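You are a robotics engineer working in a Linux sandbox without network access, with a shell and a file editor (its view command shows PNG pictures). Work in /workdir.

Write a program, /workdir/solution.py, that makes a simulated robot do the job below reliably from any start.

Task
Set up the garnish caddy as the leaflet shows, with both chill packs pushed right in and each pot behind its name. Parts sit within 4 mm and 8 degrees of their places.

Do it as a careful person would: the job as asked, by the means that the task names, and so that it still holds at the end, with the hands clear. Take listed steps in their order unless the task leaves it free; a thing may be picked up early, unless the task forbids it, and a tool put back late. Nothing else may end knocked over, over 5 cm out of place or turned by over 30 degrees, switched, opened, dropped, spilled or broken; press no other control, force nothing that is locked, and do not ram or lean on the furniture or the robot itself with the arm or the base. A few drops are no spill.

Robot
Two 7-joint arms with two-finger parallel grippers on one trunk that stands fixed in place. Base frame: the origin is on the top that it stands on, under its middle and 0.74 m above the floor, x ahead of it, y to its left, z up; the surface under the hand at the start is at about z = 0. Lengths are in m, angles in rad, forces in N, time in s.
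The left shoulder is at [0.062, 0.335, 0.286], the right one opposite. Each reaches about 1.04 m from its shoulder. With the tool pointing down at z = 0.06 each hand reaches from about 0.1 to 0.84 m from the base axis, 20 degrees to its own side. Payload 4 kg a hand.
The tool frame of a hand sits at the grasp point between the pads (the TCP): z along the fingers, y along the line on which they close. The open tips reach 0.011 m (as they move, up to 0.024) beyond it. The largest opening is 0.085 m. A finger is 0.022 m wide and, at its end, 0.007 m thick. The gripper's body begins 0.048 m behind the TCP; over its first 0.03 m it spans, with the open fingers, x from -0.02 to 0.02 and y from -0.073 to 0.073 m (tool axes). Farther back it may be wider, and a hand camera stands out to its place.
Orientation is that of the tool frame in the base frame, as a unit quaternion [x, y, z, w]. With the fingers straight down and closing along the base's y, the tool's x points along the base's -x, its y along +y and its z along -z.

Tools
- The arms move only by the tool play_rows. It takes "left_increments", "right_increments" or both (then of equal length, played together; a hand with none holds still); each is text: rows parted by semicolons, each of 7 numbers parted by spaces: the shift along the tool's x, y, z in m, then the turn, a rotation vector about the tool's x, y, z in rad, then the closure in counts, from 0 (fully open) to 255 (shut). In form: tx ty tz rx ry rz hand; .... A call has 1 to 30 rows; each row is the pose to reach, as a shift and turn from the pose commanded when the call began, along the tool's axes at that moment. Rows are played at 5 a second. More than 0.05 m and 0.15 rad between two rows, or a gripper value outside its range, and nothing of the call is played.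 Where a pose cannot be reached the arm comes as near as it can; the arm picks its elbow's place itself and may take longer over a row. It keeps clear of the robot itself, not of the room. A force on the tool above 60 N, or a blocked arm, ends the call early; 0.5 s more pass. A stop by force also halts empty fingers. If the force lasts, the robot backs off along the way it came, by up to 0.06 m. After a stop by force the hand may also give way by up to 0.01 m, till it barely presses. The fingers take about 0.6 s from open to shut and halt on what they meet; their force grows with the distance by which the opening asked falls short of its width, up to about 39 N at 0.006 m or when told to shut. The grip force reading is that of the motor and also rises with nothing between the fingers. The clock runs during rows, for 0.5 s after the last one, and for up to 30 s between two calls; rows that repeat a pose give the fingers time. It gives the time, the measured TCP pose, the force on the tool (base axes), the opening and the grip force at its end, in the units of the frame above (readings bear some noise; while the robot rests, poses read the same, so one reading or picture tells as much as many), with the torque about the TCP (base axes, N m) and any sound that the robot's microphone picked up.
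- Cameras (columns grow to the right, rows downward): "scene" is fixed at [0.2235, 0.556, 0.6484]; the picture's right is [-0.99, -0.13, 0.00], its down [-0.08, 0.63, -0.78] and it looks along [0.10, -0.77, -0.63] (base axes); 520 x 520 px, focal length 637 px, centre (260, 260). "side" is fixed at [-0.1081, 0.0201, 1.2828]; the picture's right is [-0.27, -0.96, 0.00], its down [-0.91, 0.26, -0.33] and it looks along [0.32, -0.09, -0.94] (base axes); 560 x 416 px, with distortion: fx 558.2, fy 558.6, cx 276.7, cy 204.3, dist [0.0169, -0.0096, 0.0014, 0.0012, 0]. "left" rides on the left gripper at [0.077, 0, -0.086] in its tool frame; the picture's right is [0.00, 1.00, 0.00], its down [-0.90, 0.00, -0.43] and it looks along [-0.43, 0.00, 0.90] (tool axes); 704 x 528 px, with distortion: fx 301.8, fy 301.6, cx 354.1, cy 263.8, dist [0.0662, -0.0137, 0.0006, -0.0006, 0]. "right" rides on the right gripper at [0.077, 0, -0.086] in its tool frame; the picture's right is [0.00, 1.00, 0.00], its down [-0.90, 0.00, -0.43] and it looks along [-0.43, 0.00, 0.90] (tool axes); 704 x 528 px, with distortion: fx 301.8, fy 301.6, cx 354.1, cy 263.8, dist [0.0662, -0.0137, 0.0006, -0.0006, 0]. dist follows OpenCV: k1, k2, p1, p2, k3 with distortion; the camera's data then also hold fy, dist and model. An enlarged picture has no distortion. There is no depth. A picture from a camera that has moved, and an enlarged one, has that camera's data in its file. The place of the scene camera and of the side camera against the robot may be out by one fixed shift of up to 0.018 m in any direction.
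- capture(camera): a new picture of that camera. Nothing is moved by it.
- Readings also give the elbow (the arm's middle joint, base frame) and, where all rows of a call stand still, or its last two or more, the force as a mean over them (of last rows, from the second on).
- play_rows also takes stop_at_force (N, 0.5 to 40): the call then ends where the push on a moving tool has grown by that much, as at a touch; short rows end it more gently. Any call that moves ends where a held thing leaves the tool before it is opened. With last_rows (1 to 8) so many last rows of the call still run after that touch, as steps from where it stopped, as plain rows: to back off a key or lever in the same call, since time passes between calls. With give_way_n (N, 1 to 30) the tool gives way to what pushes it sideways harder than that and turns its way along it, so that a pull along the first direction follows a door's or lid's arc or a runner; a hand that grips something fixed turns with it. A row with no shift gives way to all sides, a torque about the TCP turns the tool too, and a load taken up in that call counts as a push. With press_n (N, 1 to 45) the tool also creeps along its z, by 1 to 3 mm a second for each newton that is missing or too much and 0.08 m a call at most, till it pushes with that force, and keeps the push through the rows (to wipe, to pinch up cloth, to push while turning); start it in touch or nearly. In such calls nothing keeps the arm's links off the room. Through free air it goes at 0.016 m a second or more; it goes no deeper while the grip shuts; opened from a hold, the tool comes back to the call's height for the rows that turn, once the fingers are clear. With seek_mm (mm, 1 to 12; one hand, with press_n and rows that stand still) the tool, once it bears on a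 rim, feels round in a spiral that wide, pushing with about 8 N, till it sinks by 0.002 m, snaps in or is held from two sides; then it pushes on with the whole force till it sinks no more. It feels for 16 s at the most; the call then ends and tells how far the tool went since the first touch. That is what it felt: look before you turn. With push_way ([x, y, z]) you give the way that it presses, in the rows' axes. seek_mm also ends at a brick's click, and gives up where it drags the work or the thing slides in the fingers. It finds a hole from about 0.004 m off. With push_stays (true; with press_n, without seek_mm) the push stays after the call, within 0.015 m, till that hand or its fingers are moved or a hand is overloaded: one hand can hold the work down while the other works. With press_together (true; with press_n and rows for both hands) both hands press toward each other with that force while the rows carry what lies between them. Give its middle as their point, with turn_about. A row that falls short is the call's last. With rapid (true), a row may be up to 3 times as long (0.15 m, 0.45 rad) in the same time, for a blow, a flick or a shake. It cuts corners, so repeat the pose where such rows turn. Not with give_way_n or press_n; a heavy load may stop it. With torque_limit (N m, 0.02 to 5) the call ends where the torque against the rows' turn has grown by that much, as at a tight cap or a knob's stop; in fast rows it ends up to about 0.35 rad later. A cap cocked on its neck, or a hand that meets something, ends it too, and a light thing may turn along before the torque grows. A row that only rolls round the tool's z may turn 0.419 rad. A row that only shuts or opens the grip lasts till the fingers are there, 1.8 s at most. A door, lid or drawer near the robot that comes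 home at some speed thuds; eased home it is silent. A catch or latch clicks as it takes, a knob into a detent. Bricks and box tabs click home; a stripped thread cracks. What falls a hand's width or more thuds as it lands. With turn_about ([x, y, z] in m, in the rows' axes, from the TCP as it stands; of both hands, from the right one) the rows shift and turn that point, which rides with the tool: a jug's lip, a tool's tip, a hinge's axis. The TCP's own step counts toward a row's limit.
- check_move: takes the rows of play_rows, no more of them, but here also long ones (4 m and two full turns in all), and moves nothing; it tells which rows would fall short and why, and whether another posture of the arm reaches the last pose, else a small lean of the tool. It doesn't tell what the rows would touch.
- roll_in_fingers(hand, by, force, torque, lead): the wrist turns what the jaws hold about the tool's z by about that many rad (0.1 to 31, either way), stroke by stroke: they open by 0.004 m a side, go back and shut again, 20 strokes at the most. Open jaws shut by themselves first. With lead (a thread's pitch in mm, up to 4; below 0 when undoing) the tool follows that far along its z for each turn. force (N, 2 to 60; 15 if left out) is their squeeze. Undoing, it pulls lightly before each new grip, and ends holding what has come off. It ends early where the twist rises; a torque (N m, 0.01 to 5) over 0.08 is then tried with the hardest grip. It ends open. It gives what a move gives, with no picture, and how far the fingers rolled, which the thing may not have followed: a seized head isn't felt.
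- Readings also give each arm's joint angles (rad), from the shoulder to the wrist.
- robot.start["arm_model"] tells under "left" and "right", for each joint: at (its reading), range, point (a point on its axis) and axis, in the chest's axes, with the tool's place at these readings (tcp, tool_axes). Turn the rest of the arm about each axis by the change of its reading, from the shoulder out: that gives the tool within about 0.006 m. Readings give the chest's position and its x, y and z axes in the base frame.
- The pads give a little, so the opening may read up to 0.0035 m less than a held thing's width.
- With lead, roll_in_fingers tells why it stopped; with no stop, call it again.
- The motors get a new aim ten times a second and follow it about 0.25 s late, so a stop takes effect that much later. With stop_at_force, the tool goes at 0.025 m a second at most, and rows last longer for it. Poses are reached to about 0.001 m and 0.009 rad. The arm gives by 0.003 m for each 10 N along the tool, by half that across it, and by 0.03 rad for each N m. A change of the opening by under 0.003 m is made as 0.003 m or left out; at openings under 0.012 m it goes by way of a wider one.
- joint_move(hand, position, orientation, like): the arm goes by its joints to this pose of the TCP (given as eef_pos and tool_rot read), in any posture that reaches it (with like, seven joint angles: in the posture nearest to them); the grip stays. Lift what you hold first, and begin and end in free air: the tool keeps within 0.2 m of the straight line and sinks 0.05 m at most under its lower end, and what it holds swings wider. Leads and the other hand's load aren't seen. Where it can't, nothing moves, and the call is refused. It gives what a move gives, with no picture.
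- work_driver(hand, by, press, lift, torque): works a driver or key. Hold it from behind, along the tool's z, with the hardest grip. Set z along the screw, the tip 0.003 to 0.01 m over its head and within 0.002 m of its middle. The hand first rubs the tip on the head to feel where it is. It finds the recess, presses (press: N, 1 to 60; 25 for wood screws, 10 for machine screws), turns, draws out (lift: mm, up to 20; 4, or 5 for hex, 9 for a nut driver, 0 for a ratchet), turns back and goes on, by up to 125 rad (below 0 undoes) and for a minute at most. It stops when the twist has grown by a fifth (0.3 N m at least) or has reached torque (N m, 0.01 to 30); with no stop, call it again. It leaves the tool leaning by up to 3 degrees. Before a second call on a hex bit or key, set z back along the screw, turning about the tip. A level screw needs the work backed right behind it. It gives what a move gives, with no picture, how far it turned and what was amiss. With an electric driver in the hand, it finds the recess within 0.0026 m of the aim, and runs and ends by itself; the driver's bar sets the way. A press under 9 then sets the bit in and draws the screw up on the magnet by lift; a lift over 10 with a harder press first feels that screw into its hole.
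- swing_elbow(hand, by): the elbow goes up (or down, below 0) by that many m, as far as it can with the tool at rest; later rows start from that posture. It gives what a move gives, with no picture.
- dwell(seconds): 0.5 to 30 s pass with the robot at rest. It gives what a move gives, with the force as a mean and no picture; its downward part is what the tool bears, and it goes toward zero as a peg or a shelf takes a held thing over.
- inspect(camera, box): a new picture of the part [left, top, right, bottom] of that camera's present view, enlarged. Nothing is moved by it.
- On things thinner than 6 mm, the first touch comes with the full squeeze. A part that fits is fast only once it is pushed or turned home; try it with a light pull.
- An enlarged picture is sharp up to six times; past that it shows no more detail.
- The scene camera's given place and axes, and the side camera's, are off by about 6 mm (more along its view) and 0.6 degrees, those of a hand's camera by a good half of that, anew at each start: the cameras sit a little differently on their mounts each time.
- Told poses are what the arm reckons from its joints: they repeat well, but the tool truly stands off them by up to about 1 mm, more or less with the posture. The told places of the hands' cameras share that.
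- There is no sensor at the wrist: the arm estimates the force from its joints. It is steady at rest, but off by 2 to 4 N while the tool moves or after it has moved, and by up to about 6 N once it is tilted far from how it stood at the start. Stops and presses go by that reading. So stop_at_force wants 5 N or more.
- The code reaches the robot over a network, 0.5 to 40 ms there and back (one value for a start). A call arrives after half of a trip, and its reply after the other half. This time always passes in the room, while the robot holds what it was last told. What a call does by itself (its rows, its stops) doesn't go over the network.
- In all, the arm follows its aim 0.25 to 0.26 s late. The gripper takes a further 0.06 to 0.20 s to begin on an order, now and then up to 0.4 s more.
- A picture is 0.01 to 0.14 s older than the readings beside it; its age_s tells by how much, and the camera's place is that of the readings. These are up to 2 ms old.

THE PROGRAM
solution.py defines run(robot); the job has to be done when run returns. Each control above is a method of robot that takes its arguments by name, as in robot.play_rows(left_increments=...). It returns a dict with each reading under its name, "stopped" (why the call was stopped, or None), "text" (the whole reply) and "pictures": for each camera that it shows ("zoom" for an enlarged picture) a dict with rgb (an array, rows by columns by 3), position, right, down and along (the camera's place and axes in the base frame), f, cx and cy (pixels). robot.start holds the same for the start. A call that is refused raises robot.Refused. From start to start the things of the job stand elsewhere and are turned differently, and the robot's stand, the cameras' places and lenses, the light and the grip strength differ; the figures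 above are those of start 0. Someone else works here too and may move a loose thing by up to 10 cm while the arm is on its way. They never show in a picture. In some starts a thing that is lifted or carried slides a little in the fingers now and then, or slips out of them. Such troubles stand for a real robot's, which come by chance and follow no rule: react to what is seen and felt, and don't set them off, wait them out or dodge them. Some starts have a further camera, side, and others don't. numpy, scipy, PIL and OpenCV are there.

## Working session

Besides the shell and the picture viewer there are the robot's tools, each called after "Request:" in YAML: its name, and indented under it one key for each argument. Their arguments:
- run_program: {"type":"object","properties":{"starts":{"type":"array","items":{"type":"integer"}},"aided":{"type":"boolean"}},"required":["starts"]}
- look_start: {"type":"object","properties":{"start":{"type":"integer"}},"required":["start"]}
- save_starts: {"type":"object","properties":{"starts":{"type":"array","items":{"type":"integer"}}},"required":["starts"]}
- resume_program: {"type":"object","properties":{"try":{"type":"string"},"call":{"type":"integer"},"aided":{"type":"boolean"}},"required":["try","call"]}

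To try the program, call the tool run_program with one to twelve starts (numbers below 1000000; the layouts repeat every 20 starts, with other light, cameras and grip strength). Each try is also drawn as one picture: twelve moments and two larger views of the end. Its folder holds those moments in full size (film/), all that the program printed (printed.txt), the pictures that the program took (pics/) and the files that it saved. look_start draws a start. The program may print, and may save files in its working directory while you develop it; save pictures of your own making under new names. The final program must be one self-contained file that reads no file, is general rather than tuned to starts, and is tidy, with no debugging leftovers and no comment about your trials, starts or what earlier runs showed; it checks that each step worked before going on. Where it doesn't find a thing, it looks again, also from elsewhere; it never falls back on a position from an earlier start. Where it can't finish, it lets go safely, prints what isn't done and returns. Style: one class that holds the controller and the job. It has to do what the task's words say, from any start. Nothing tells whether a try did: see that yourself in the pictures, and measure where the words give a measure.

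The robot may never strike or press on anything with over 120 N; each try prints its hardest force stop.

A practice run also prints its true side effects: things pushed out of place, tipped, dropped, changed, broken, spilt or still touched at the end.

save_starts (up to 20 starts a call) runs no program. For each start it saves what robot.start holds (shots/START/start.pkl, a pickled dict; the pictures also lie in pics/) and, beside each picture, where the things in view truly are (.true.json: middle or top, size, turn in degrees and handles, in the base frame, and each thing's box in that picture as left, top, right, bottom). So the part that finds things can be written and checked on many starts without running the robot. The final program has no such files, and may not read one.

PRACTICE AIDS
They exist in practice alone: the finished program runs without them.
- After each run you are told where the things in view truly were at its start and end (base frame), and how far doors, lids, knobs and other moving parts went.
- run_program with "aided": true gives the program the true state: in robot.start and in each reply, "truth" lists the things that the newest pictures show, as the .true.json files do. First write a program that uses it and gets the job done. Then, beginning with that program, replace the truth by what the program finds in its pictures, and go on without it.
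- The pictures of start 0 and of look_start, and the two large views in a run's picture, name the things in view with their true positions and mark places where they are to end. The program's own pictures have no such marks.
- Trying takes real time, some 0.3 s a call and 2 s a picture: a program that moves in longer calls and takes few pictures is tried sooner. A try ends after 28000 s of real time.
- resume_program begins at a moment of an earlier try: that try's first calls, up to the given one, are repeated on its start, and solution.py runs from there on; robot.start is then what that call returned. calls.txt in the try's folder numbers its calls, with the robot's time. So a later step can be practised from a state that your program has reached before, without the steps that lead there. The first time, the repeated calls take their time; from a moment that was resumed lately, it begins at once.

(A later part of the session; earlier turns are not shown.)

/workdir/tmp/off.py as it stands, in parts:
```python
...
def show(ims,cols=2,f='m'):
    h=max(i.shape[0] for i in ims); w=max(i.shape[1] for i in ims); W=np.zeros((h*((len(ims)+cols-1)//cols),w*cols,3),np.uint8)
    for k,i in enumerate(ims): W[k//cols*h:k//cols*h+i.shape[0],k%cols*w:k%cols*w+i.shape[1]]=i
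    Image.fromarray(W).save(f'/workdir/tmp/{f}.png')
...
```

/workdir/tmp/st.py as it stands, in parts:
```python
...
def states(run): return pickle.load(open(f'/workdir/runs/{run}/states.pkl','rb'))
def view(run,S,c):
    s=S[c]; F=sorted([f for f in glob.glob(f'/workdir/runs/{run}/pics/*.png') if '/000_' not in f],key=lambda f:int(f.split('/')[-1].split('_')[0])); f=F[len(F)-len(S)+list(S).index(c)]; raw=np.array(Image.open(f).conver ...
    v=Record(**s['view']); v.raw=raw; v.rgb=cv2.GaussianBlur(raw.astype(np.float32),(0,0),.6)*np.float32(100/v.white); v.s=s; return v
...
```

```bash
cd /workdir; sed -n 1,420p src/b_job.py
```

```text
# ---------------------------------------------------------------- the job

POTS = ('cherry pot', 'olive pot', 'lemon pot', 'onion pot')
SWATCHES = unit(np.array([[170, 45, 45], [60, 130, 60], [210, 180, 40], [190, 185, 180]], float))
PARKS = {'left': frame(400, 360, 330, 90) @ DOWN, 'right': frame(500, -360, 350, -90) @ DOWN}
LEAFLET = frame(0, 172, -BOARD_TOP, roll=-36), np.array([box(215, 4, 0, 330)], float)
BLOCK_SLOTS = [frame(0, y, 5, 90) for y in (-35, 0, 35)]
LANE = np.array([box(53, 37, 0, 70, y=-70), box(32, 16, 0, 70, y=-118)], float)
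BAY_FLOOR, PACK_HOME, PACK_AT_MOUTH, PACK_STAGED = 6.0, -14.0, -76.5, -83.5
TRAVEL_HEIGHT, SWING_HEIGHT = 165.0, 205.0
TOUCH = 7.0
FREE = np.array([20, 20, 10, 1, 1, 10])
NUDGES = [(0, 0), (0, 0), (0.7, 0.5), (-0.7, -0.5), (0.7, -0.5), (-0.7, 0.5), (0, 1), (0, -1)]


class CaddyJob:
    """Finds the things with the hand cameras and works with one hand at a time.

    Whatever goes wrong in a step raises RuntimeError; the step is then begun again from a new
    look at the board."""

    def __init__(self, robot):
        self.robot, self.now = robot, robot.start
        self.arms = {hand: arm_from(robot.start, hand) for hand in HANDS}
        self.closure = dict.fromkeys(HANDS, 0)
        self.cameras = {}
        for self.hand in HANDS[::-1]:
            shot = robot.start['pictures'][self.hand]
            told = pose_from(shot['position'], np.c_[shot['right'], shot['down'], shot['along']])
            self.cameras[self.hand] = Record(place=inv(self.tool()) @ told, calibrated=False,
                                             size=np.array(shot['rgb'].shape[1::-1]), white=None,
                                             **lens_of(shot))
        self.held = None
        kinds = ['caddy', 'block', *POTS, *['chill pack'] * 2, 'pick cup', 'hood', *['divider'] * 3]
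        self.things = [Record(kind=kind, shape=SHAPES[kind], pose=None, level=BOARD_TOP, lost=True,
                              holder=None, seat=None) for kind in kinds]
        self.caddy, self.block = self.things[:2]
        self.board = frame(340, -80, BOARD_TOP, -90)
        self.seats = (
            [self.seat('chill pack', frame(x, PACK_HOME, BAY_FLOOR), 0) for x in BAYS[::-1]]
            + [self.seat('divider', frame(x, 0, 28), 28) for x in SLOTS[::-1]]
            + [self.seat(kind, None, 44) for kind in POTS]
            + [self.seat('pick cup', frame(RING, 0, 6), 18), self.seat('hood', frame(z=50.3), 22)])

    @staticmethod
    def seat(kind, place, depth):
        """A place in the caddy's frame, with the depth of the close fit that leads to it."""
        return Record(kind=kind, place=place, depth=depth, thing=None, tries=0)

    # ------------------------------------------------------------ moving

    def tool(self):
        turn = Rotation.from_quat(self.now[self.hand + '_tool_rot'])
        return pose_from(self.now[self.hand + '_eef_pos'], turn.as_matrix())

    def opening(self):
        return self.now[self.hand + '_width'] * 1000

    def play(self, poses, **options):
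        """Play tool poses as one call; tells whether a touch ended it."""
        back, rows = inv(self.tool()), []
        for pose in poses:
            shift, turn = difference(back @ pose, np.eye(4))
            numbers = ' '.join(f'{value:.5f}' for value in np.r_[shift / 1000, np.radians(turn)])
            rows.append(f'{numbers} {self.closure[self.hand]}')
        self.now = self.robot.play_rows(**{self.hand + '_increments': '; '.join(rows)}, **options)
        stopped = self.now['stopped'] or ''
        if self.held:
            thing = self.held.thing
            thing.pose = self.tool() @ self.held.grip
            if 'left the tool' in stopped or self.opening() < 0.55 * thing.shape.width:
                self.held, thing.lost = None, True
                raise RuntimeError(f'the {thing.kind} slipped out of the fingers')
        if stopped and 'as much as was asked' not in stopped:
            raise RuntimeError(stopped)
        if not stopped and norm(difference(poses[-1], self.tool())[0]) > 8:
            raise RuntimeError('the arm fell short')
        return bool(stopped)

    def path(self, start, end, pace, roll=None):
        """Poses at most pace apart; the wrist turns the way in which it has room."""
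        arm = self.arms[self.hand]
        quaternion = Rotation.from_matrix(end[:3, :3] @ start[:3, :3].T).as_quat()
        spin = wrap(2 * np.degrees(np.arctan2(quaternion[2], quaternion[3])))
        if abs(spin) > 15 and (joints := posture(arm, end)) is not None:
            roll = self.now[self.hand + '_joint angles'][6] if roll is None else roll
            wanted = (arm.side * np.degrees(joints[6] - roll)
                      + wrap(heading(arm, end) - heading(arm, start)))
            spin += 360 * round((wanted - spin) / 360)
        shift, lean = difference(end, turned(start, spin * UP))
        count = max(1, int(np.ceil(max(norm(shift) / pace, (abs(spin) + norm(lean)) / 7))))
        return [shifted(turned(turned(start, part * spin * UP), part * lean), part * shift)
                for part in np.arange(1, count + 1) / count]

    def glide(self, end, pace=40.0, rest=0, **options):
        poses = self.path(self.tool(), end, pace)
        for chunk in np.array_split(np.array(poses + [end] * rest), (len(poses) - 1) // 24 + 1):
            if self.play(chunk, **options):
                return True
        return False

    def feel(self, end, pace=2.0):
        """Go toward a pose; tells whether something was touched on the way."""
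        return self.glide(end, pace, stop_at_force=TOUCH)

    def settle(self, end):
        """Take up what is left between the tool and a pose close by."""
        for _ in range(3):
            shift, turn = difference(end, self.tool())
            if norm(shift) < 0.25 and norm(turn) < 0.2:
                break
            self.glide(end, 5, rest=1)

    def rise(self, height=TRAVEL_HEIGHT):
        tool = self.tool()
        if (lift := height - tool[2, 3]) > 3:
            gentle = self.path(tool, shifted(tool, UP * min(lift, 24)), 8)
            self.play(gentle + self.path(gentle[-1], shifted(tool, UP * lift), 30) + [
                shifted(tool, UP * lift)] * 2)

    def travel(self, end):
        """Move the empty hand over everything; an elbow that has wandered is put back up."""
        joints = self.now[self.hand + '_joint angles']
        if abs(joints[2]) > 0.4 and posture(self.arms[self.hand], self.high(end)) is not None:
            self.rise(SWING_HEIGHT)
            self.swing_to(self.high(end))
        self.rise(TRAVEL_HEIGHT - 10)
        self.glide(end, rest=2)

    @staticmethod
    def high(tool):
        return shifted(tool, UP * max(0, SWING_HEIGHT - tool[2, 3]))

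    def swing_to(self, tool):
        self.now = self.robot.joint_move(
            hand=self.hand, position=(tool[:3, 3] / 1000).tolist(),
            orientation=Rotation.from_matrix(tool[:3, :3]).as_quat().tolist(),
            like=posture(self.arms[self.hand], tool).tolist())

    def set_opening(self, opening):
        self.closure[self.hand] = int(np.clip((85.3 - opening) / 0.335, 0, 255))

    def work_fingers(self, opening):
        self.set_opening(opening)
        self.play([self.tool()] * 3)

    def take_hand(self, hand):
        """Park the hand at work and go on with this one."""
        if hand != self.hand:
            self.travel(PARKS[self.hand])
            self.hand = hand
        if not self.cameras[hand].calibrated:
            self.calibrate()

    # ------------------------------------------------------------ looking

    def blockers(self, but=None):
        return [(thing.pose, thing.shape.boxes) for thing in self.things
                if thing is not but and not thing.lost and thing.shape.opaque]

    def picture(self, around=None):
        """A view from the hand at work, enlarged around some points if they are given."""
        eye, tool = self.cameras[self.hand], self.tool()
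        eye.camera = tool @ eye.place
        if around is None:
            shot = self.robot.capture(camera=self.hand)['pictures'][self.hand]
        else:
            pixels = np.clip(project(eye, around), 0, eye.size)
            low, high = pixels.min(0), pixels.max(0)
            half = np.clip((high - low) / 2 + 14, eye.size / 14, eye.size / 2)
            middle = np.clip((low + high) / 2, half, eye.size - half)
            window = [int(value) for value in np.r_[middle - half, middle + half]]
            shot = self.robot.inspect(camera=self.hand, box=window)['pictures']['zoom']
        view = Record(rgb=cv2.GaussianBlur(shot['rgb'].astype(np.float32), (0, 0), 0.6),
                      camera=eye.camera, tool=tool, opening=self.opening(), **lens_of(shot))
        if around is None or eye.white is None:
            eye.white = self.board_colour(view, eye.white)
        view.rgb *= 100 / eye.white
        return view

    def board_colour(self, view, before):
        spots = apply(self.board, grid(np.arange(-275, 276, 10), np.arange(-145, 146, 10), [0]))
        things = [(thing.pose, thing.shape.boxes) for thing in self.things if not thing.lost]
        greys = colours(view, spots[in_sight(view, spots, things)])
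        if len(greys) > 40:
            greys = greys[tinted(greys, ((-40, 320), (0, 0.35), (40, 200)))]
        if len(greys) > 40:
            return np.median(greys, axis=0)
        return np.median(view.rgb, axis=(0, 1)) if before is None else before

    def relocate(self, thing, pose):
        """Note a thing's new pose; what it holds goes with it."""
        for other in self.things:
            if other.holder is thing:
                other.pose = pose @ inv(thing.pose) @ other.pose
        if thing is self.block and thing.pose is None:
            for divider, slot in zip(self.things[-3:], BLOCK_SLOTS):
                divider.pose, divider.level = pose @ slot, BOARD_TOP + slot[2, 3]
                divider.holder, divider.lost = thing, False
        thing.pose, thing.lost = pose, False

    def refit(self, thing, views, reach=5.0, shape=None):
        """Fit a thing that rests about where it was."""
        prior = shifted(thing.pose, UP * (thing.level - thing.pose[2, 3]))
        return fit(views, shape or thing.shape, thing.pose, self.blockers(thing), ON_TOP, reach,
                   prior=prior)

    def is_taken(self, thing, pose):
        """Whether another thing is known to be where this one seems to be."""
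        middle = apply(pose, [thing.shape.middle])
        return any(gap_to(middle, other.pose, other.shape.boxes)[0] < 1 for other in self.things
                   if other is not thing and not other.lost)

    def candidates(self, thing, view):
        blockers = self.blockers(thing)
        if thing.kind != 'divider':
            return search(view, thing.shape, (self.board, (300, 170)), blockers)
        results = []
        for slot in [] if self.block.lost else BLOCK_SLOTS:
            pose = self.block.pose @ slot
            shifts = grid(np.arange(-4, 5), np.arange(-14, 15, 2), [0]) @ pose[:3, :3].T
            for _, pose in scan(view, thing.shape, [pose], shifts, blockers, 1.4):
                found = fit([view], thing.shape, pose, blockers, ON_TOP, 3)
                found.merit, found.holder = found.support * min(1, found.share / 0.6), self.block
                found.level = BOARD_TOP + slot[2, 3]
                results.append(found)
        return sorted(results, key=lambda found: -found.merit)

    def update(self, thing, view):
        """Follow a thing in a view, or find it anew; tells whether it was seen."""
        expected, needed = False, 0.6
        if not thing.lost:
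            found = self.refit(thing, [view])
            expected = found.share > 0.55
            if expected and found.support > 0.85:
                self.relocate(thing, found.pose)
                return True
            needed = max(0.6, found.support + 0.08) if expected else 0.8
        for other in self.candidates(thing, view):
            if other.merit >= needed and not self.is_taken(thing, other.pose):
                self.relocate(thing, other.pose)
                thing.level, thing.holder = other.level, other.holder
                return True
        if expected and found.support > 0.55:
            self.relocate(thing, found.pose)
            return True
        if expected and tint_share(view, thing.shape, thing.pose, self.blockers(thing)) < 0.3:
            thing.lost = True
        return False

    def look(self, wanted=None):
        """Take a picture and note where the loose things are. A divider in its block shows well
        only from over it, and is left to go with the block unless it is wanted."""
        view = self.picture()
        loose = [thing for thing in self.things
                 if thing is wanted or thing.lost or not thing.holder]
        view.seen = [thing for thing in loose if self.update(thing, view)]
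        return view

    def viewpoint(self, origin, x, y, z, yaws):
        """Move to look from over a place, with the first of the yaws that the arm can take."""
        for yaw in yaws:
            tool = origin @ frame(x, y, z, yaw) @ DOWN
            joints = posture(self.arms[self.hand], tool)
            if joints is not None and joints[1] > 0.05:
                self.travel(tool)
                return True
        return False

    def survey(self):
        """Look over the board, from more and more places while something is missing."""
        for x, y, z, yaws in [(0, -30, 290, [90]), (-130, 0, 200, [90, -90]),
                              (130, 0, 200, [90, -90]), (0, 20, 290, [-90]),
                              (-160, -40, 200, [180, -90]), (160, -40, 200, [0, -90])]:
            self.set_opening(85.3)
            if self.viewpoint(self.board, x, y, z, yaws):
                self.look()
                if not any(thing.lost for thing in self.things):
                    return

    def find_board(self):
        """Find the caddy, and the board under it, before the camera's place is known well."""
        shape = self.caddy.shape
        for x, y, yaw in [(0, -30, 90), (0, 20, -90), (-120, -30, 90), (120, -30, 90)]:
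            if not self.viewpoint(self.board, x, y, 290, [yaw]):
                continue
            view = self.picture()
            rough = search(view, shape, (self.board, (260, 170)), [])[:4]
            fits = [fit([view], shape, found.pose @ frame(yaw=turn), [], FREE, 5)
                    for found in rough for turn in (0, 180)]
            best = max(fits, key=lambda found: found.support * found.share, default=None)
            if best and best.support > 0.65:
                self.relocate(self.caddy, best.pose)
                poses = [frame(*best.pose[:3, 3], turn) for turn in range(-120, -59, 3)]
                shifts = grid(*[np.arange(-120, 121, 6)] * 2, [0])
                board = scan(view, SHAPES['board'], poses, shifts, [], 6)[0][1]
                board = fit([view], SHAPES['board'], board, [], ON_TOP, 10).pose
                self.board = frame(*board[:2, 3], BOARD_TOP, yaw_of(board))
                return
        raise RuntimeError('the caddy is not to be seen')

    def calibrate(self):
        """Find how this hand's camera really sits, from views of the caddy all round."""
        self.set_opening(85.3)
        if self.caddy.lost:
            self.find_board()
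        shape, sightings = self.caddy.shape, []
        stands = [(0, -20, 270, 90), (-50, 0, 150, 90), (0, 0, 180, 180), (50, 0, 150, 270),
                  (0, 0, 180, 0)]
        pose, shifts = self.caddy.pose, grid(*[np.arange(-20, 21, 2)] * 2, [0])
        for x, y, z, yaw in stands:
            if not self.viewpoint(self.caddy.pose, x, y, z, [yaw]):
                continue
            view = self.picture(apply(pose, shape.edges[:, 0]))
            blockers = self.blockers(self.caddy)
            for _, rough in scan(view, shape, [pose], shifts, blockers, 2):
                found = fit([view], shape, rough, blockers, FREE, 5)
                if found.support > 0.65:
                    pose = found.pose
                    sightings.append((view.camera, pose))
        if len(sightings) >= 4:
            mount, pose, misfits = solve_mount(sightings)
            if misfits.max() < 2:
                eye = self.cameras[self.hand]
                eye.place, eye.calibrated = eye.place @ mount, True
                self.relocate(self.caddy, pose)
                return
        self.caddy.lost = True
        raise RuntimeError('the views of the caddy do not agree')

    def read_names(self):
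        """Give each pot the cell behind its name, told by the colour beside the name."""
        dots = [-2, 0, 2]
        spots = grid(np.array(CELLS) - 18.7, [-33.6], [38])[:, None] + grid(dots, [0], dots)
        for y, z in [(-60, 150), (-85, 150), (-45, 180)]:
            if not self.viewpoint(self.caddy.pose, 0, y, z, [90]):
                continue
            self.look()
            points = apply(self.caddy.pose, spots)
            view = self.picture(points.reshape(-1, 3))
            seen = unit(np.median(colours(view, points), axis=1))
            orders = list(itertools.permutations(range(4)))
            errors = [norm(seen[list(order)] - SWATCHES, axis=1).max() for order in orders]
            if min(errors) < 0.2:
                for seat in self.seats:
                    if seat.kind in POTS:
                        cell = orders[np.argmin(errors)][POTS.index(seat.kind)]
                        seat.place = frame(CELLS[cell], 0, 28)
                return
        raise RuntimeError('the names cannot be read')

    # ------------------------------------------------------------ planning

    def obstacles(self, but):
        return [thing for thing in self.things if thing is not but and not thing.lost]

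    def room(self, hand, tool, thing, points):
        """The least gap between a hand at a pose and everything but the thing that it handles."""
        points = apply(tool, points)
        parked = PARKS[HANDS[1 - HANDS.index(hand)]]
        gaps = [gap_to(points, self.board @ LEAFLET[0], LEAFLET[1]).min() - 10,
                gap_to(points, parked, np.array([box(110, 110, -400, 30)], float)).min(),
                10 * (points[:, 2].min() - BOARD_TOP)]
        for other in self.obstacles(thing):
            close = norm(points - apply(other.pose, other.shape.middle), axis=1)
            if (close := close < other.shape.radius + 15).any():
                gaps.append(gap_to(points[close], other.pose, other.shape.boxes).min())
        return min(gaps)

    @staticmethod
    def over(tool):
        return shifted(tool, UP * max(TRAVEL_HEIGHT - tool[2, 3], 80))

    def holds(self, hand, thing, pose, spare):
        """The ways in which a hand can hold a thing at a pose, with their costs."""
        arm, shape, ways = self.arms[hand], thing.shape, []
        points = hand_skin(shape.width + spare)
        for turn in shape.turns:
            tool = pose @ turn @ shape.grip
            joints = posture(arm, tool)
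            if joints is None or posture(arm, self.over(tool)) is None:
                continue
            if (room := self.room(hand, tool, thing, points)) > 1:
                cost = (15 * max(0, 8 - room) + 100 * max(0, abs(joints[6]) - 2.4)
                        + 150 * max(0, 0.45 - joints[1]))
                ways.append(Record(tool=tool, turn=turn, roll=joints[6], cost=cost))
        return ways

    def plan(self, thing, goal, liked=None):
        """The best hand and holds to take a thing from where it is to a goal, or None.
        liked is the side on which the camera should be at the goal."""
        plans = []
        for hand in HANDS:
            picks = self.holds(hand, thing, thing.pose, 12)
            places = self.holds(hand, thing, goal, 8) if picks else []
            roll = self.now[hand + '_joint angles'][6]
            for pick, place in itertools.product(picks, places):
                cost = (pick.cost + place.cost + 70 * (hand != self.hand)
                        + 12 * abs(pick.roll - roll) + 14 * abs(place.roll - pick.roll)
                        - (0 if liked is None else 50 * place.tool[:3, 0] @ liked))
                plans.append(Record(hand=hand, pick=pick.tool, cost=cost,
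                                    turn=place.turn @ inv(pick.turn)))
        return min(plans, key=lambda plan: plan.cost, default=None)

    def free_spots(self, thing):
        """Upright poses on the bare board that are out of the way, the best first."""
        if thing.kind == 'divider':
            slots = [self.block.pose @ slot for slot in BLOCK_SLOTS]
            return [pose for pose in slots if not self.is_taken(thing, pose)]
        base = thing.shape.skin[thing.shape.skin[:, 2] == 0][::3] + UP * 5
        solids = [(other.pose, other.shape.boxes) for other in self.obstacles(thing)]
        solids += [(self.caddy.pose @ frame(seat.place[0, 3]), LANE)
                   for seat in self.seats[:2] if not seat.thing]
        places = grid(np.arange(-270, 271, 15), np.arange(-135, 136, 15), [0])
        spots = []
        for yaw in {round(yaw_of(thing.pose)), round(yaw_of(self.board))}:
            points = apply(self.board, places)[:, None] + apply(frame(yaw=yaw), base)
            gaps = -gap_to(points * [1, 1, 0], self.board, np.array([box(300, 170, -99, 99)])).max(1)
            inside = gaps > 14
            gaps[inside] += 10
```

```bash
cd /workdir; sed -n 420,740p src/b_job.py; cat src/c_dev.py
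```

```text
            gaps[inside] += 10
            for pose, boxes in solids:
                gaps[inside] = np.minimum(gaps[inside], gap_to(points[inside], pose, boxes).min(1))
            for place, gap in zip(apply(self.board, places[inside]), gaps[inside]):
                if gap > 8:
                    cost = norm(place[:2] - thing.pose[:2, 3]) + 10 * max(0, 28 - gap)
                    spots.append((cost, frame(*place, yaw)))
        return [pose for _, pose in sorted(spots, key=lambda spot: spot[0])[:40]]

    def carrying_height(self, end):
        """The tool's height at which the hand and its load clear what is on the way to a pose."""
        thing, start = self.held.thing, self.tool()
        points = np.vstack([apply(self.held.grip, thing.shape.skin[::2]),
                            hand_skin(thing.shape.width)[::6]])
        poses = [start] + self.path(start, end, 15)
        swept = np.vstack([apply(shifted(pose, -UP * pose[2, 3]), points) for pose in poses])
        height = BOARD_TOP + 15 - swept[:, 2].min()
        for other in self.obstacles(thing):
            top = apply(other.pose, other.shape.skin)[:, 2].max()
            level = swept * [1, 1, 0] + UP * (top - 2)
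            local = np.abs(apply(inv(other.pose), level) - other.shape.middle) - other.shape.half
            if (close := norm(np.maximum(local, 0), axis=1) < 15).any():
                height = max(height, top + 12 - swept[close, 2].min())
        return height

    # ------------------------------------------------------------ handling

    def pick(self, thing, goal, liked=None):
        """Take a thing so that it can be brought to goal(), looking again on the way down."""
        shape, view = thing.shape, None
        for _ in range(6):
            plan = self.plan(thing, goal(), liked)
            if plan is None:
                raise RuntimeError(f'there is no room to take the {thing.kind}')
            shift, turn = difference(self.over(plan.pick), self.tool())
            if view and plan.hand == self.hand and norm(shift) < 6 and norm(turn) < 8:
                break
            self.take_hand(plan.hand)
            self.rise(TRAVEL_HEIGHT - 10)
            self.set_opening(shape.width + 12)
            self.travel(self.over(plan.pick))
            view = self.look(thing)
            if not any(other is thing for other in view.seen):
                thing.lost = True
                raise RuntimeError(f'the {thing.kind} is not where it was')
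        else:
            raise RuntimeError(f'the {thing.kind} does not stay in one place')
        before, top = thing.pose, apply(thing.pose, shape.skin)[:, 2].max()
        self.glide(shifted(plan.pick, UP * (max(top, 62) + 36 - plan.pick[2, 3])), 25)
        if self.feel(plan.pick, 5) and self.tool()[2, 3] > plan.pick[2, 3] + 2:
            raise RuntimeError(f'the fingers met something over the {thing.kind}')
        self.settle(plan.pick)
        found = self.refit(thing, [self.picture()], 3, in_hand(shape))
        if found.support < 0.45 or norm(found.pose[:2, 3] - thing.pose[:2, 3]) > 4:
            raise RuntimeError(f'the {thing.kind} is not between the fingers')
        self.work_fingers(0)
        if abs(self.opening() - shape.width) > min(3.0, 0.5 * shape.width):
            raise RuntimeError(f'the fingers did not close on the {thing.kind}')
        tool = self.tool()
        held_at = apply(found.pose, (inv(thing.pose) @ plan.pick)[:3, 3])
        thing.pose = shifted(found.pose, tool[:3, 1] * (tool[:3, 1] @ (tool[:3, 3] - held_at)))
        if thing.kind in ('divider', 'chill pack', *POTS):
            thing.pose = turned(thing.pose, UP * difference(tool, plan.pick)[1][2]
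                                - UP * difference(thing.pose, before)[1][2])
        views = self.close_views(thing)
        thing.pose = self.refit(thing, views, 2, in_hand(shape)).pose
        if thing.seat:
            thing.seat.thing = thing.seat = None
        thing.holder = None
        grip = inv(tool) @ thing.pose
        self.held = Record(thing=thing, grip=grip, turn=plan.turn, seen=grip, first=None)
        self.held.seen = self.see_in_hand(views, 1.2)
        self.held.first = self.held.seen, grip

    def close_views(self, thing):
        return [self.picture(), self.picture(apply(thing.pose, thing.shape.skin))]

    def see_in_hand(self, views, reach):
        """The held thing's pose in the tool's frame as its edges give it."""
        thing, tool = self.held.thing, self.tool()
        shape, blockers = in_hand(thing.shape), self.blockers(thing)
        spread = np.array([5, 0.5, 5, 0.3, 15, 4 if thing.kind == 'hood' else 0.5])
        pose = tool @ self.held.seen
        found = fit(views, shape, pose, blockers, spread, reach, tool[:3, :3])
        if found.support < 0.8:
            pivot = frame(z=tip_reach(shape.width) - 10)
            poses = [tool @ pivot @ frame(yaw=yaw, pitch=pitch) @ inv(pivot) @ self.held.seen
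                     for pitch in range(-30, 31, 3)
                     for yaw in (range(-12, 13, 2) if thing.kind == 'hood' else [0])]
            shifts = grid(np.arange(-8, 9, 2), [0], np.arange(-4, 13, 2)) @ tool[:3, :3].T
            for _, pose in scan(views[0], shape, poses, shifts, blockers, 1.4)[:3]:
                other = fit(views, shape, pose, blockers, spread, 3, tool[:3, :3])
                if other.support > found.support + 0.05:
                    found = other
        if found.support < 0.5:
            raise RuntimeError(f'the {thing.kind} is not seen well in the fingers')
        return inv(tool) @ found.pose

    def check_grip(self):
        """See whether the held thing has slid in the fingers, and where the caddy is now."""
        held, thing = self.held, self.held.thing
        views = self.close_views(thing)
        held.seen = self.see_in_hand(views, 1.5)
        (seen, grip), skin = held.first, thing.shape.skin
        held.slide = norm(apply(held.seen, skin) - apply(seen, skin), axis=1).max()
        held.grip = held.seen @ inv(seen) @ grip if held.slide > 0.8 else grip
        thing.pose = self.tool() @ held.grip
        return views

    def check_caddy(self, views):
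        found = self.refit(self.caddy, views, 3)
        if found.support > 0.7:
            self.relocate(self.caddy, found.pose)
        elif not self.update(self.caddy, views[0]):
            raise RuntimeError('the caddy is not where it was')

    def tool_for(self, pose):
        """The tool's pose that puts the held thing at a pose."""
        return pose @ self.held.turn @ inv(self.held.grip)

    def carry_over(self, end):
        """Lift the load clear and bring it over the tool pose end."""
        height = max(self.carrying_height(end), end[2, 3] + 10)
        tool = self.tool()
        if height > tool[2, 3]:
            self.glide(shifted(tool, UP * (height - tool[2, 3])), 12)
        self.glide(shifted(end, UP * (height - end[2, 3])), 25, rest=2)

    def is_feasible(self, tool):
        thing = self.held.thing
        return (posture(self.arms[self.hand], tool) is not None
                and self.room(self.hand, tool, thing, hand_skin(thing.shape.width + 6)) > 0.5)

    def release(self, pose, holder=None):
        thing, self.held = self.held.thing, None
        thing.pose, thing.level, thing.holder = pose, pose[2, 3], holder
        self.work_fingers(thing.shape.width + 8)
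        self.rise(self.over(self.tool())[2, 3])

    def put_down(self, pose):
        """Set the held thing on the board, or a divider into its block."""
        thing = self.held.thing
        self.carry_over(self.tool_for(pose))
        with contextlib.suppress(RuntimeError):
            self.check_grip()
        end = self.tool_for(pose)
        if not self.is_feasible(end):
            raise RuntimeError(f'the {thing.kind} cannot be set down as it is held')
        self.glide(shifted(end, UP * (self.tool()[2, 3] - end[2, 3])), 10)
        if not self.feel(shifted(end, UP * 4), 5):
            self.feel(shifted(end, -UP), 1.5)
        if self.tool()[2, 3] > end[2, 3] + 8:
            raise RuntimeError(f'something is under the {thing.kind}')
        self.release(pose, self.block if thing.kind == 'divider' else None)

    def put_away(self):
        """Set the held thing down at a free spot."""
        thing, turn = self.held.thing, self.held.turn
        for pose in self.free_spots(thing):
            ends = [(pose @ turn @ inv(self.held.grip), turn) for turn in thing.shape.turns]
            ends.sort(key=lambda end: norm(difference(end[0], self.tool())[1]))
            for end, self.held.turn in ends[:4]:
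                if self.is_feasible(end):
                    return self.put_down(pose)
        raise RuntimeError(f'there is no spot for the {thing.kind}')

    def let_go(self):
        """Lower the held thing till it touches whatever is under it, and open the fingers."""
        thing, tool = self.held.thing, self.tool()
        self.held, thing.lost = None, True
        self.feel(shifted(tool, UP * (BOARD_TOP + 26 - tool[2, 3])), 3)

    def set_aside(self, thing):
        for pose in self.free_spots(thing):
            if self.plan(thing, pose):
                self.pick(thing, lambda: pose)
                return self.put_down(pose)
        raise RuntimeError(f'the {thing.kind} cannot be set aside')

    # ------------------------------------------------------------ the steps

    def sits_in(self, thing, seat, views):
        """Whether the views show a thing in a seat; if not, notes where it is if that is near."""
        goal = self.caddy.pose @ seat.place
        turn = min(thing.shape.turns, key=lambda t: norm(difference(goal @ t, thing.pose)[1]))
        goal = goal @ turn
        found = fit(views, thing.shape, goal, self.blockers(thing), np.array([3, 3, 2, 2, 2, 3]), 4)
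        shift, turn = difference(found.pose, goal)
        if found.support > 0.5 and norm(shift[:2]) < 2.5 and abs(shift[2]) < 2.5 and norm(turn) < 5:
            thing.pose, thing.level = found.pose, goal[2, 3]
            thing.lost, thing.holder, thing.seat, seat.thing = False, self.caddy, seat, thing
            return True
        thing.seat = seat.thing = None
        return False

    def confirm(self, thing, seat):
        thing.seat = seat
        views = [self.look(), self.picture(apply(thing.pose, thing.shape.skin))]
        if not self.sits_in(thing, seat, views):
            raise RuntimeError(f'the {thing.kind} is not seen in its place')

    def lower_into(self, thing, seat):
        def goal():
            return self.caddy.pose @ seat.place

        liked = {'pick cup': -1, 'divider': 0, 'hood': 0}.get(thing.kind, 1)
        self.pick(thing, goal, liked * self.caddy.pose[:3, 0])
        self.carry_over(self.tool_for(goal()))
        height = self.tool()[2, 3] - self.tool_for(goal())[2, 3]
        for nudge in NUDGES[:4 if thing.kind == 'divider' else None]:
            for _ in range(4):
                self.check_caddy(self.check_grip())
                end = self.tool_for(goal() @ frame(*nudge))
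                if not self.is_feasible(end):
                    raise RuntimeError(f'the {thing.kind} cannot be put in as it is held')
                shift, turn = difference(shifted(end, UP * height), self.tool())
                if norm(shift[:2]) < 2.5 and norm(turn) < 1.5:
                    break
                self.carry_over(shifted(end, UP * (height - 10)))
            entry = shifted(end, UP * (seat.depth + 2))
            if not self.feel(entry, 4):
                self.settle(entry)
                self.feel(shifted(end, -UP * 1.5))
            if self.tool()[2, 3] - end[2, 3] < (3 if thing.kind == 'hood' else 9):
                self.release(goal() @ self.held.turn, self.caddy)
                return self.confirm(thing, seat)
            self.glide(shifted(self.tool(), UP * (end[2, 3] + height - self.tool()[2, 3])), 6, 2)
        raise RuntimeError(f'the {thing.kind} does not go in')

    def clear_lane(self, pack, seat):
        for thing in self.obstacles(pack):
            lane = self.caddy.pose @ frame(seat.place[0, 3])
            if (hasattr(thing.shape, 'grip') and not thing.seat
                    and gap_to(apply(thing.pose, thing.shape.skin), lane, LANE).min() < 3):
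                self.set_aside(thing)

    def slide_in(self, pack, seat):
        def goal(y=PACK_HOME, z=BAY_FLOOR):
            return self.caddy.pose @ frame(seat.place[0, 3], y, z)

        def offset():
            return inv(goal(0, 0)) @ pack.pose

        self.clear_lane(pack, seat)
        if (abs(offset()[0, 3]) > 5 or abs(yaw_of(offset())) > 5
                or not PACK_STAGED - 8 < offset()[1, 3] < 0):
            self.pick(pack, lambda: goal(PACK_STAGED, 0))
            self.put_down(goal(PACK_STAGED, 0))
        self.pick(pack, goal)
        start = offset()[1, 3]
        inside = start > PACK_AT_MOUTH + 2
        height = BAY_FLOOR + 0.7 if inside else offset()[2, 3] + BAY_FLOOR + 0.85
        self.glide(shifted(self.tool(), UP * (height - offset()[2, 3])), 3)
        for change in (0, 0.7, -0.6, 1.3):
            self.glide(self.tool_for(goal(start, height + change)), 3, rest=2)
            self.check_caddy(self.check_grip())
            self.settle(self.tool_for(goal(start, height + change)))
            for y in (PACK_AT_MOUTH + 12, PACK_HOME - 20, PACK_HOME + 0.5):
                if y > start and self.feel(self.tool_for(goal(y, height + change))):
                    break
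            if offset()[1, 3] > PACK_HOME - 2:
                self.release(goal(), self.caddy)
                return self.confirm(pack, seat)
            start = max(start, offset()[1, 3] - 6)
        raise RuntimeError('the chill pack does not go in')

    def fill(self, seat):
        if seat.place is None:
            self.read_names()
        loose = [thing for thing in self.things
                 if thing.kind == seat.kind and not thing.seat and not thing.lost]
        if not loose:
            raise RuntimeError(f'the {seat.kind} is not to be seen')
        goal = self.caddy.pose @ seat.place
        thing = min(loose, key=lambda thing: norm(thing.pose[:2, 3] - goal[:2, 3]))
        (self.slide_in if seat.kind == 'chill pack' else self.lower_into)(thing, seat)

    def free_hand(self):
        """Set down what is held and raise the hand."""
        for attempt in range(5):
            with contextlib.suppress(RuntimeError, self.robot.Refused):
                if self.held:
                    (self.put_away if attempt < 3 else self.let_go)()
                self.work_fingers(max(self.opening() + 8, 20))
                return self.rise()

    def run(self):
        for self.hand in HANDS[::-1]:
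            self.swing_to(PARKS[self.hand])
        unsure, trouble = True, None
        while seat := next((seat for seat in self.seats if not seat.thing), None):
            if seat.tries == 7:
                break
            seat.tries += 1
            try:
                self.take_hand(self.hand)
                if unsure or any(thing.lost for thing in self.things):
                    self.survey()
                unsure = False
                self.fill(seat)
            except (RuntimeError, self.robot.Refused) as error:
                unsure, trouble = True, error
                self.free_hand()
        self.travel(PARKS[self.hand])
        if undone := [seat.kind for seat in self.seats if not seat.thing]:
            print(f'Not done: {", ".join(undone)} ({trouble}).')
        else:
            print('The garnish caddy is set up.')


def run(robot):
    CaddyJob(robot).run()


# ======================= DEV ONLY
import pickle, time, traceback, functools
np.set_printoptions(suppress=True, precision=2, linewidth=200)
_log = open('log.txt', 'w')
_S = Record(q=[], call=0, depth=0, states={}, job=None, truth=None, t0=time.time())
def _pp(T): return None if T is None else np.r_[T[:3, 3], Rotation.from_matrix(T[:3, :3]).as_euler('ZYX', degrees=True)].round(2)
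def _P(*a): print(f'[{_S.call} {_S.job.now["t"]:.0f}s]' + ' ' * _S.depth, *a, file=_log, flush=True)
class _Robot:
    def __init__(s, r): s.r = r; s.start = r.start; s.Refused = r.Refused
    def __getattr__(s, n):
        f = getattr(s.r, n)
        def g(**k):
            try: x = f(**k)
            except s.Refused as e: _P('REFUSED', n, e); raise
            _S.call += 1; _S.truth = x.get('truth')
            if n in ('play_rows', 'joint_move'):
                h = _S.job.hand; ex = [l for l in x['text'].split('\n') if 'heard' in l or 'short' in l]
                if ex or x['stopped']: _P('  CALL', (x['stopped'] or '')[:90], ex, 'F', x[h + '_ft_force'], 'at', x[h + '_eef_pos'])
                q = x[h + '_joint angles']
                _S.q.append((_S.call, h, q, x[h + '_elbow'], x[h + '_eef_pos']))
                if x['right_elbow'][1] < -.42 or abs(q[2]) > 1.1: _P('  ELBOW', h, q, x[h + '_elbow'])
            return x
        return g
def _wrap(name, show=None):
    f = getattr(CaddyJob, name)
    def g(s, *a, **k):
        _P('>', name, s.hand, *[x.kind for x in a[:1] if hasattr(x, 'kind')]); _S.depth += 1
        try: r = f(s, *a, **k)
        except Exception as e:
            if not getattr(e, 'told', 0): _P('!! ', name, repr(e)); e.told = 1
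            raise
        finally: _S.depth -= 1
        if show: _P('<', name, *show(s, r, *a))
        return r
    setattr(CaddyJob, name, g)
def _after(name, show):
    f = getattr(CaddyJob, name)
    def g(s, *a, **k):
        r = f(s, *a, **k); x = show(s, r, *a)
        if x: _P(name, *x)
        return r
    setattr(CaddyJob, name, g)
_fit = fit
def fit(views, shape, *a, **k):
    r = _fit(views, shape, *a, **k); _S.fit = r; return r
_sm = solve_mount
def solve_mount(x):
    r = _sm(x); _P('mount', _pp(r[0]), 'caddy', _pp(r[1]), 'misfit', r[2]); return r
def _pic(s, v, *a):
    _S.states[_S.call] = dict(hand=s.hand, view={**{k: x for k, x in vars(v).items() if k != 'rgb'}, 'white': s.cameras[s.hand].white}, board=s.board, truth=_S.truth, zoom=bool(a),
        things=[(t.kind, t.pose, t.lost, t.level, bool(t.seat)) for t in s.things], held=s.held and (s.things.index(s.held.thing) if 0 else [t is s.held.thing for t in s.things].index(True), s.held.grip, s.held.seen))
_after('picture', _pic)
_up = CaddyJob.update
def _update(s, t, v):
    p0, l0 = t.pose, t.lost; r = _up(s, t, v)
    if t.lost != l0 or (r and p0 is not None and norm(p0[:2, 3] - t.pose[:2, 3]) > 4): _P('  upd', t.kind, 'LOST' if t.lost else _pp(t.pose)[:4], 'was', None if p0 is None else _pp(p0)[:4])
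    return r
CaddyJob.update = _update
_sup = lambda: f'sup {_S.fit.support:.2f}/{_S.fit.share:.2f}'
for n in ('fill', 'survey', 'set_aside', 'put_away', 'put_down', 'free_hand', 'calibrate'): _wrap(n)
_wrap('pick', lambda s, r, *a: (s.hand, 'grip', _pp(s.held.grip), 'seen', _pp(s.held.seen), _sup(), 'w', round(s.opening(), 1)))
_after('find_board', lambda s, r: (_pp(s.board), _pp(s.caddy.pose)))
_after('swing_to', lambda s, r, t: [s.hand, s.now[s.hand + '_joint angles']])
_after('read_names', lambda s, r: [[x.place[0, 3] for x in s.seats[5:9]]])
_after('check_grip', lambda s, r: (f'slide {s.held.slide:.2f}', _pp(s.held.grip), _sup()))
_after('check_caddy', lambda s, r, *a: (_pp(s.caddy.pose)[:4], _sup()))
_after('sits_in', lambda s, r, t, seat, v: (t.kind, r, _pp(inv(s.caddy.pose @ seat.place) @ _S.fit.pose), _sup()))
_after('feel', lambda s, r, e, *a: r and ('touch, short', difference(e, s.tool())[0].round(1).tolist()))
def run(robot):
    j = _S.job = CaddyJob(_Robot(robot))
    try: j.run()
    except Exception: traceback.print_exc(); _P(traceback.format_exc())
    finally: pickle.dump(_S.states, open('states.pkl', 'wb')); pickle.dump(_S.q, open('q.pkl', 'wb')); _P('END real', round(time.time() - _S.t0), 'cpu', round(time.process_time()))
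```

```bash
cd /workdir/tmp; cat off.py st.py t6.py ed.py lg.sh
```

```text
import sys,pickle,json,time; sys.path.insert(0,'/workdir/src')
from a_head import *
from PIL import Image
np.set_printoptions(suppress=True,precision=2,linewidth=160)
TOLD=np.eye(4); TOLD[:3,:3]=Rotation.from_matrix(np.column_stack([[0,1,0],[-.902,0,-.431],[-.431,0,.902]])).as_matrix(); TOLD[:3,3]=77,0,-86
def mk(p,mount=np.eye(4),white=None,board=None,w=None):
    C=np.eye(4); C[:3,:3]=Rotation.from_matrix(np.column_stack([p['right'],p['down'],p['along']])).as_matrix(); C[:3,3]=np.array(p['position'])*1000
    v=Record(rgb=cv2.GaussianBlur(p['rgb'].astype(np.float32),(0,0),.6),raw=p['rgb'],told=C,camera=C@mount,tool=C@inv(TOLD),opening=p.get('w',.085)*1000 if w is None else w,focus=np.array([p['f'],p.get('fy',p['f'])]),centre=np.array([p['cx'],p['cy']])-.5,dist=p.get('dist',np.zeros(5)))
    if white is None:
        pts=apply(board if board is not None else frame(340,-80,12,-90),grid(np.arange(-270,271,8),np.arange(-140,141,8),[0])); pts=pts[in_sight(v,pts,[])]
        c=colours(v,pts); c=c[tinted(c,((-40,320),(0,.33),(45,190)))]; white=np.median(c,0)
    v.white=white; v.rgb*=100/white; return v
def load(f,**k): return mk(pickle.load(open(f,'rb')),**k)
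NAME={'garnish caddy':'caddy','clear hood':'hood','divider block':'block','grey prep board':'board'}
def tpose(t):
    k=NAME.get(t['name'],t['name']); c=np.array(t['centre'])*1000; z=c[2]-t['size'][2]*500
    if k=='board': z=12
    T=frame(c[0],c[1],z,t['yaw'])
    if k=='caddy': T=T@frame(-22.6)
    return k,T
def draw(v,items,sc=1,blk=[]):
    im=cv2.resize(v.raw,None,fx=sc,fy=sc,interpolation=cv2.INTER_CUBIC)
    for sh,T in items:
        P,O,M,_=edges_seen(v,sh,T,blk); off,st,px=match(v,P,O,M,.9); ok=(st>.15)&(np.abs(off)<.5+.9*px)
        for q,o in zip((project(v,P)+.5)*sc-.5,ok): cv2.circle(im,(int(round(q[0])),int(round(q[1]))),1 if sc>1 else 0,(0,255,0) if o else (255,0,255),-1)
    return im
def show(ims,cols=2,f='m'):
    h=max(i.shape[0] for i in ims); w=max(i.shape[1] for i in ims); W=np.zeros((h*((len(ims)+cols-1)//cols),w*cols,3),np.uint8)
    for k,i in enumerate(ims): W[k//cols*h:k//cols*h+i.shape[0],k%cols*w:k%cols*w+i.shape[1]]=i
    Image.fromarray(W).save(f'/workdir/tmp/{f}.png')
def pp(T): return np.r_[T[:3,3],Rotation.from_matrix(T[:3,:3]).as_euler('ZYX',degrees=True)].round(2)
from off import *
import glob
def states(run): return pickle.load(open(f'/workdir/runs/{run}/states.pkl','rb'))
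def view(run,S,c):
    s=S[c]; F=sorted([f for f in glob.glob(f'/workdir/runs/{run}/pics/*.png') if '/000_' not in f],key=lambda f:int(f.split('/')[-1].split('_')[0])); f=F[len(F)-len(S)+list(S).index(c)]; raw=np.array(Image.open(f).convert('RGB'))
    v=Record(**s['view']); v.raw=raw; v.rgb=cv2.GaussianBlur(raw.astype(np.float32),(0,0),.6)*np.float32(100/v.white); v.s=s; return v
def truth(s):
    T=s['truth']; return [tpose(t)+(t['tilt'],) for t in (T['things'] if isinstance(T,dict) else T)] if T else []
def blk(s,but=None): return [(T,SHAPES[k].boxes) for i,(k,T,l,_,_) in enumerate(s['things']) if i!=but and not l and SHAPES[k].opaque]
def half(im): return cv2.resize(im,None,fx=.5,fy=.5,interpolation=cv2.INTER_AREA)
from st import *
r='011_start0'; S=states(r)
def V(c):
    v=view(r,S,c); v.told=v.tool@TOLD; v.camera=v.told@M.get(S[c]['hand'],np.eye(4)); return v
M={}; sh=SHAPES['caddy']
for h,cs in (('left',(6,8,10,12,14)),('right',(48,50,53,55,57))):
    L=[]
    for c in cs:
        v=V(c); p=scan(v,sh,[frame(360,-95.4,12,-90)],grid(*[np.arange(-14,15,2)]*2,[0]),[],2)[0][1]; L.append((v.camera,fit([v],sh,p,[],np.array([20,20,10,1,1,10.]),5).pose))
    m,cd,w=solve_mount(L); M[h]=m; print(h,pp(m),pp(cd),w)
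sh=SHAPES['divider'].in_hand; ims=[]
for a,seq in ((235,(239,242)),(262,(266,269,273,281,289))):
    vs=[V(a),V(a+1)]; T=vs[0].tool; p=T@frame(0,0,47,-90,0,180); p=frame(*p[:2,3],17,yaw_of(p))
    f=fit(vs,sh,p,[],ON_TOP,2.5); g=inv(T)@f.pose; print(a,pp(g),f.support,f.share)
    for c in (a,)+seq:
        vs=[V(c),V(c+1)]; T=vs[0].tool; f=fit(vs,sh,T@g,[],np.array([5,.5,5,.3,15,.5]),1.5,T[:3,:3]); print('  ',c,pp(inv(T)@f.pose),round(f.support,2),round(f.share,2))
        if c in(235,239,262,269,289): ims.append(draw(vs[1],[(sh,f.pose)],2)[:,560:840])
show(ims,5)
class Ed:
    def __init__(s,f): s.f='/workdir/src/'+f; s.s=open(s.f).read()
    def rep(s,a,b):
        assert s.s.count(a)==1,(s.s.count(a),a[:80]); s.s=s.s.replace(a,b)
    def cut(s,a,b,new):
        assert s.s.count(a)==1,(s.s.count(a),a); i=s.s.index(a); j=s.s.index(b,i+len(a)); s.s=s.s[:i]+new+s.s[j:]
    def save(s): open(s.f,'w').write(s.s)
grep -E "SNAP|MOVED|stop stopped|stop [^N]" $1/log.txt | sed -e 's/ el \[.*//' -e 's/^move \(left\|right\) \[[^]]*\] ->//' -e 's/: the force on the tool changed.*/ F/' -e 's/ang \[[^]]*\]//' -e 's/SNAP //' | grep -vE "_hover|_open" | cut -c1-230
```

View /workdir/start0/pics/000_side.png

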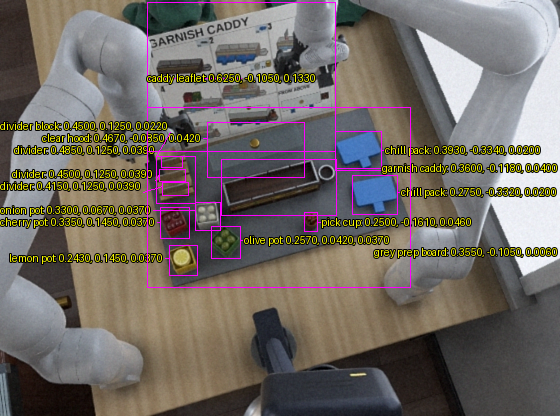

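```bash
cd /workdir/tmp; python3 t6.py; cat > t7.py <<'E'
from st import *
r='011_start0'; S=states(r)
ims=[]
for c in (236,240,263,270):
    v=view(r,S,c); print(c,v.raw.shape,v.focus, S[c]['held'] is not None); ims.append(v.raw)
show(ims,2)
E
python3 t7.py
```

```text
left [ 3.85  2.86 -0.57 -0.09 -0.03  0.13] [360.77 -95.14  12.   -90.17   0.     0.  ] [0.34 0.15 0.35 0.22 0.5 ]
right [ 0.05 -0.06 -3.13  0.35 -0.15 -0.11] [360.05 -94.94  12.   -90.2    0.     0.  ] [0.44 0.23 0.38 0.24 0.3 ]
235 [ -0.6    0.36  47.43 -88.9   -0.   180.  ] 0.8695652173913043 0.9583333333333334
   235 [  -1.09    0.33   48.34  -88.89   -0.01 -179.98] 0.89 0.96
   239 [ -1.11  -0.05  48.55 -88.9   -0.06 179.89] 0.75 1.0
   242 [ -1.13  -0.04  48.55 -88.89  -0.06 179.9 ] 0.77 1.0
262 [  0.62  -0.13  48.08 -90.28  -0.09 179.6 ] 0.9166666666666666 1.0
   262 [  0.22  -0.15  49.08 -90.29  -0.09 179.46] 0.92 1.0
   266 [  0.11  -0.2   49.45 -90.31  -0.1  179.33] 0.67 1.0
   269 [  0.21  -0.24  49.34 -90.26  -0.1  179.27] 0.71 1.0
   273 [  0.11  -0.32  49.47 -90.16  -0.12 179.32] 0.73 1.0
   281 [  0.07  -0.31  49.49 -90.15  -0.11 179.34] 0.67 1.0
   289 [  0.07  -0.26  49.48 -90.27  -0.11 179.37] 0.62 1.0
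236 (525, 704, 3) [816.9 816.9] False
240 (525, 704, 3) [825.8 825.8] True
263 (525, 704, 3) [824.8 824.8] False
270 (525, 704, 3) [793. 793.] True
```

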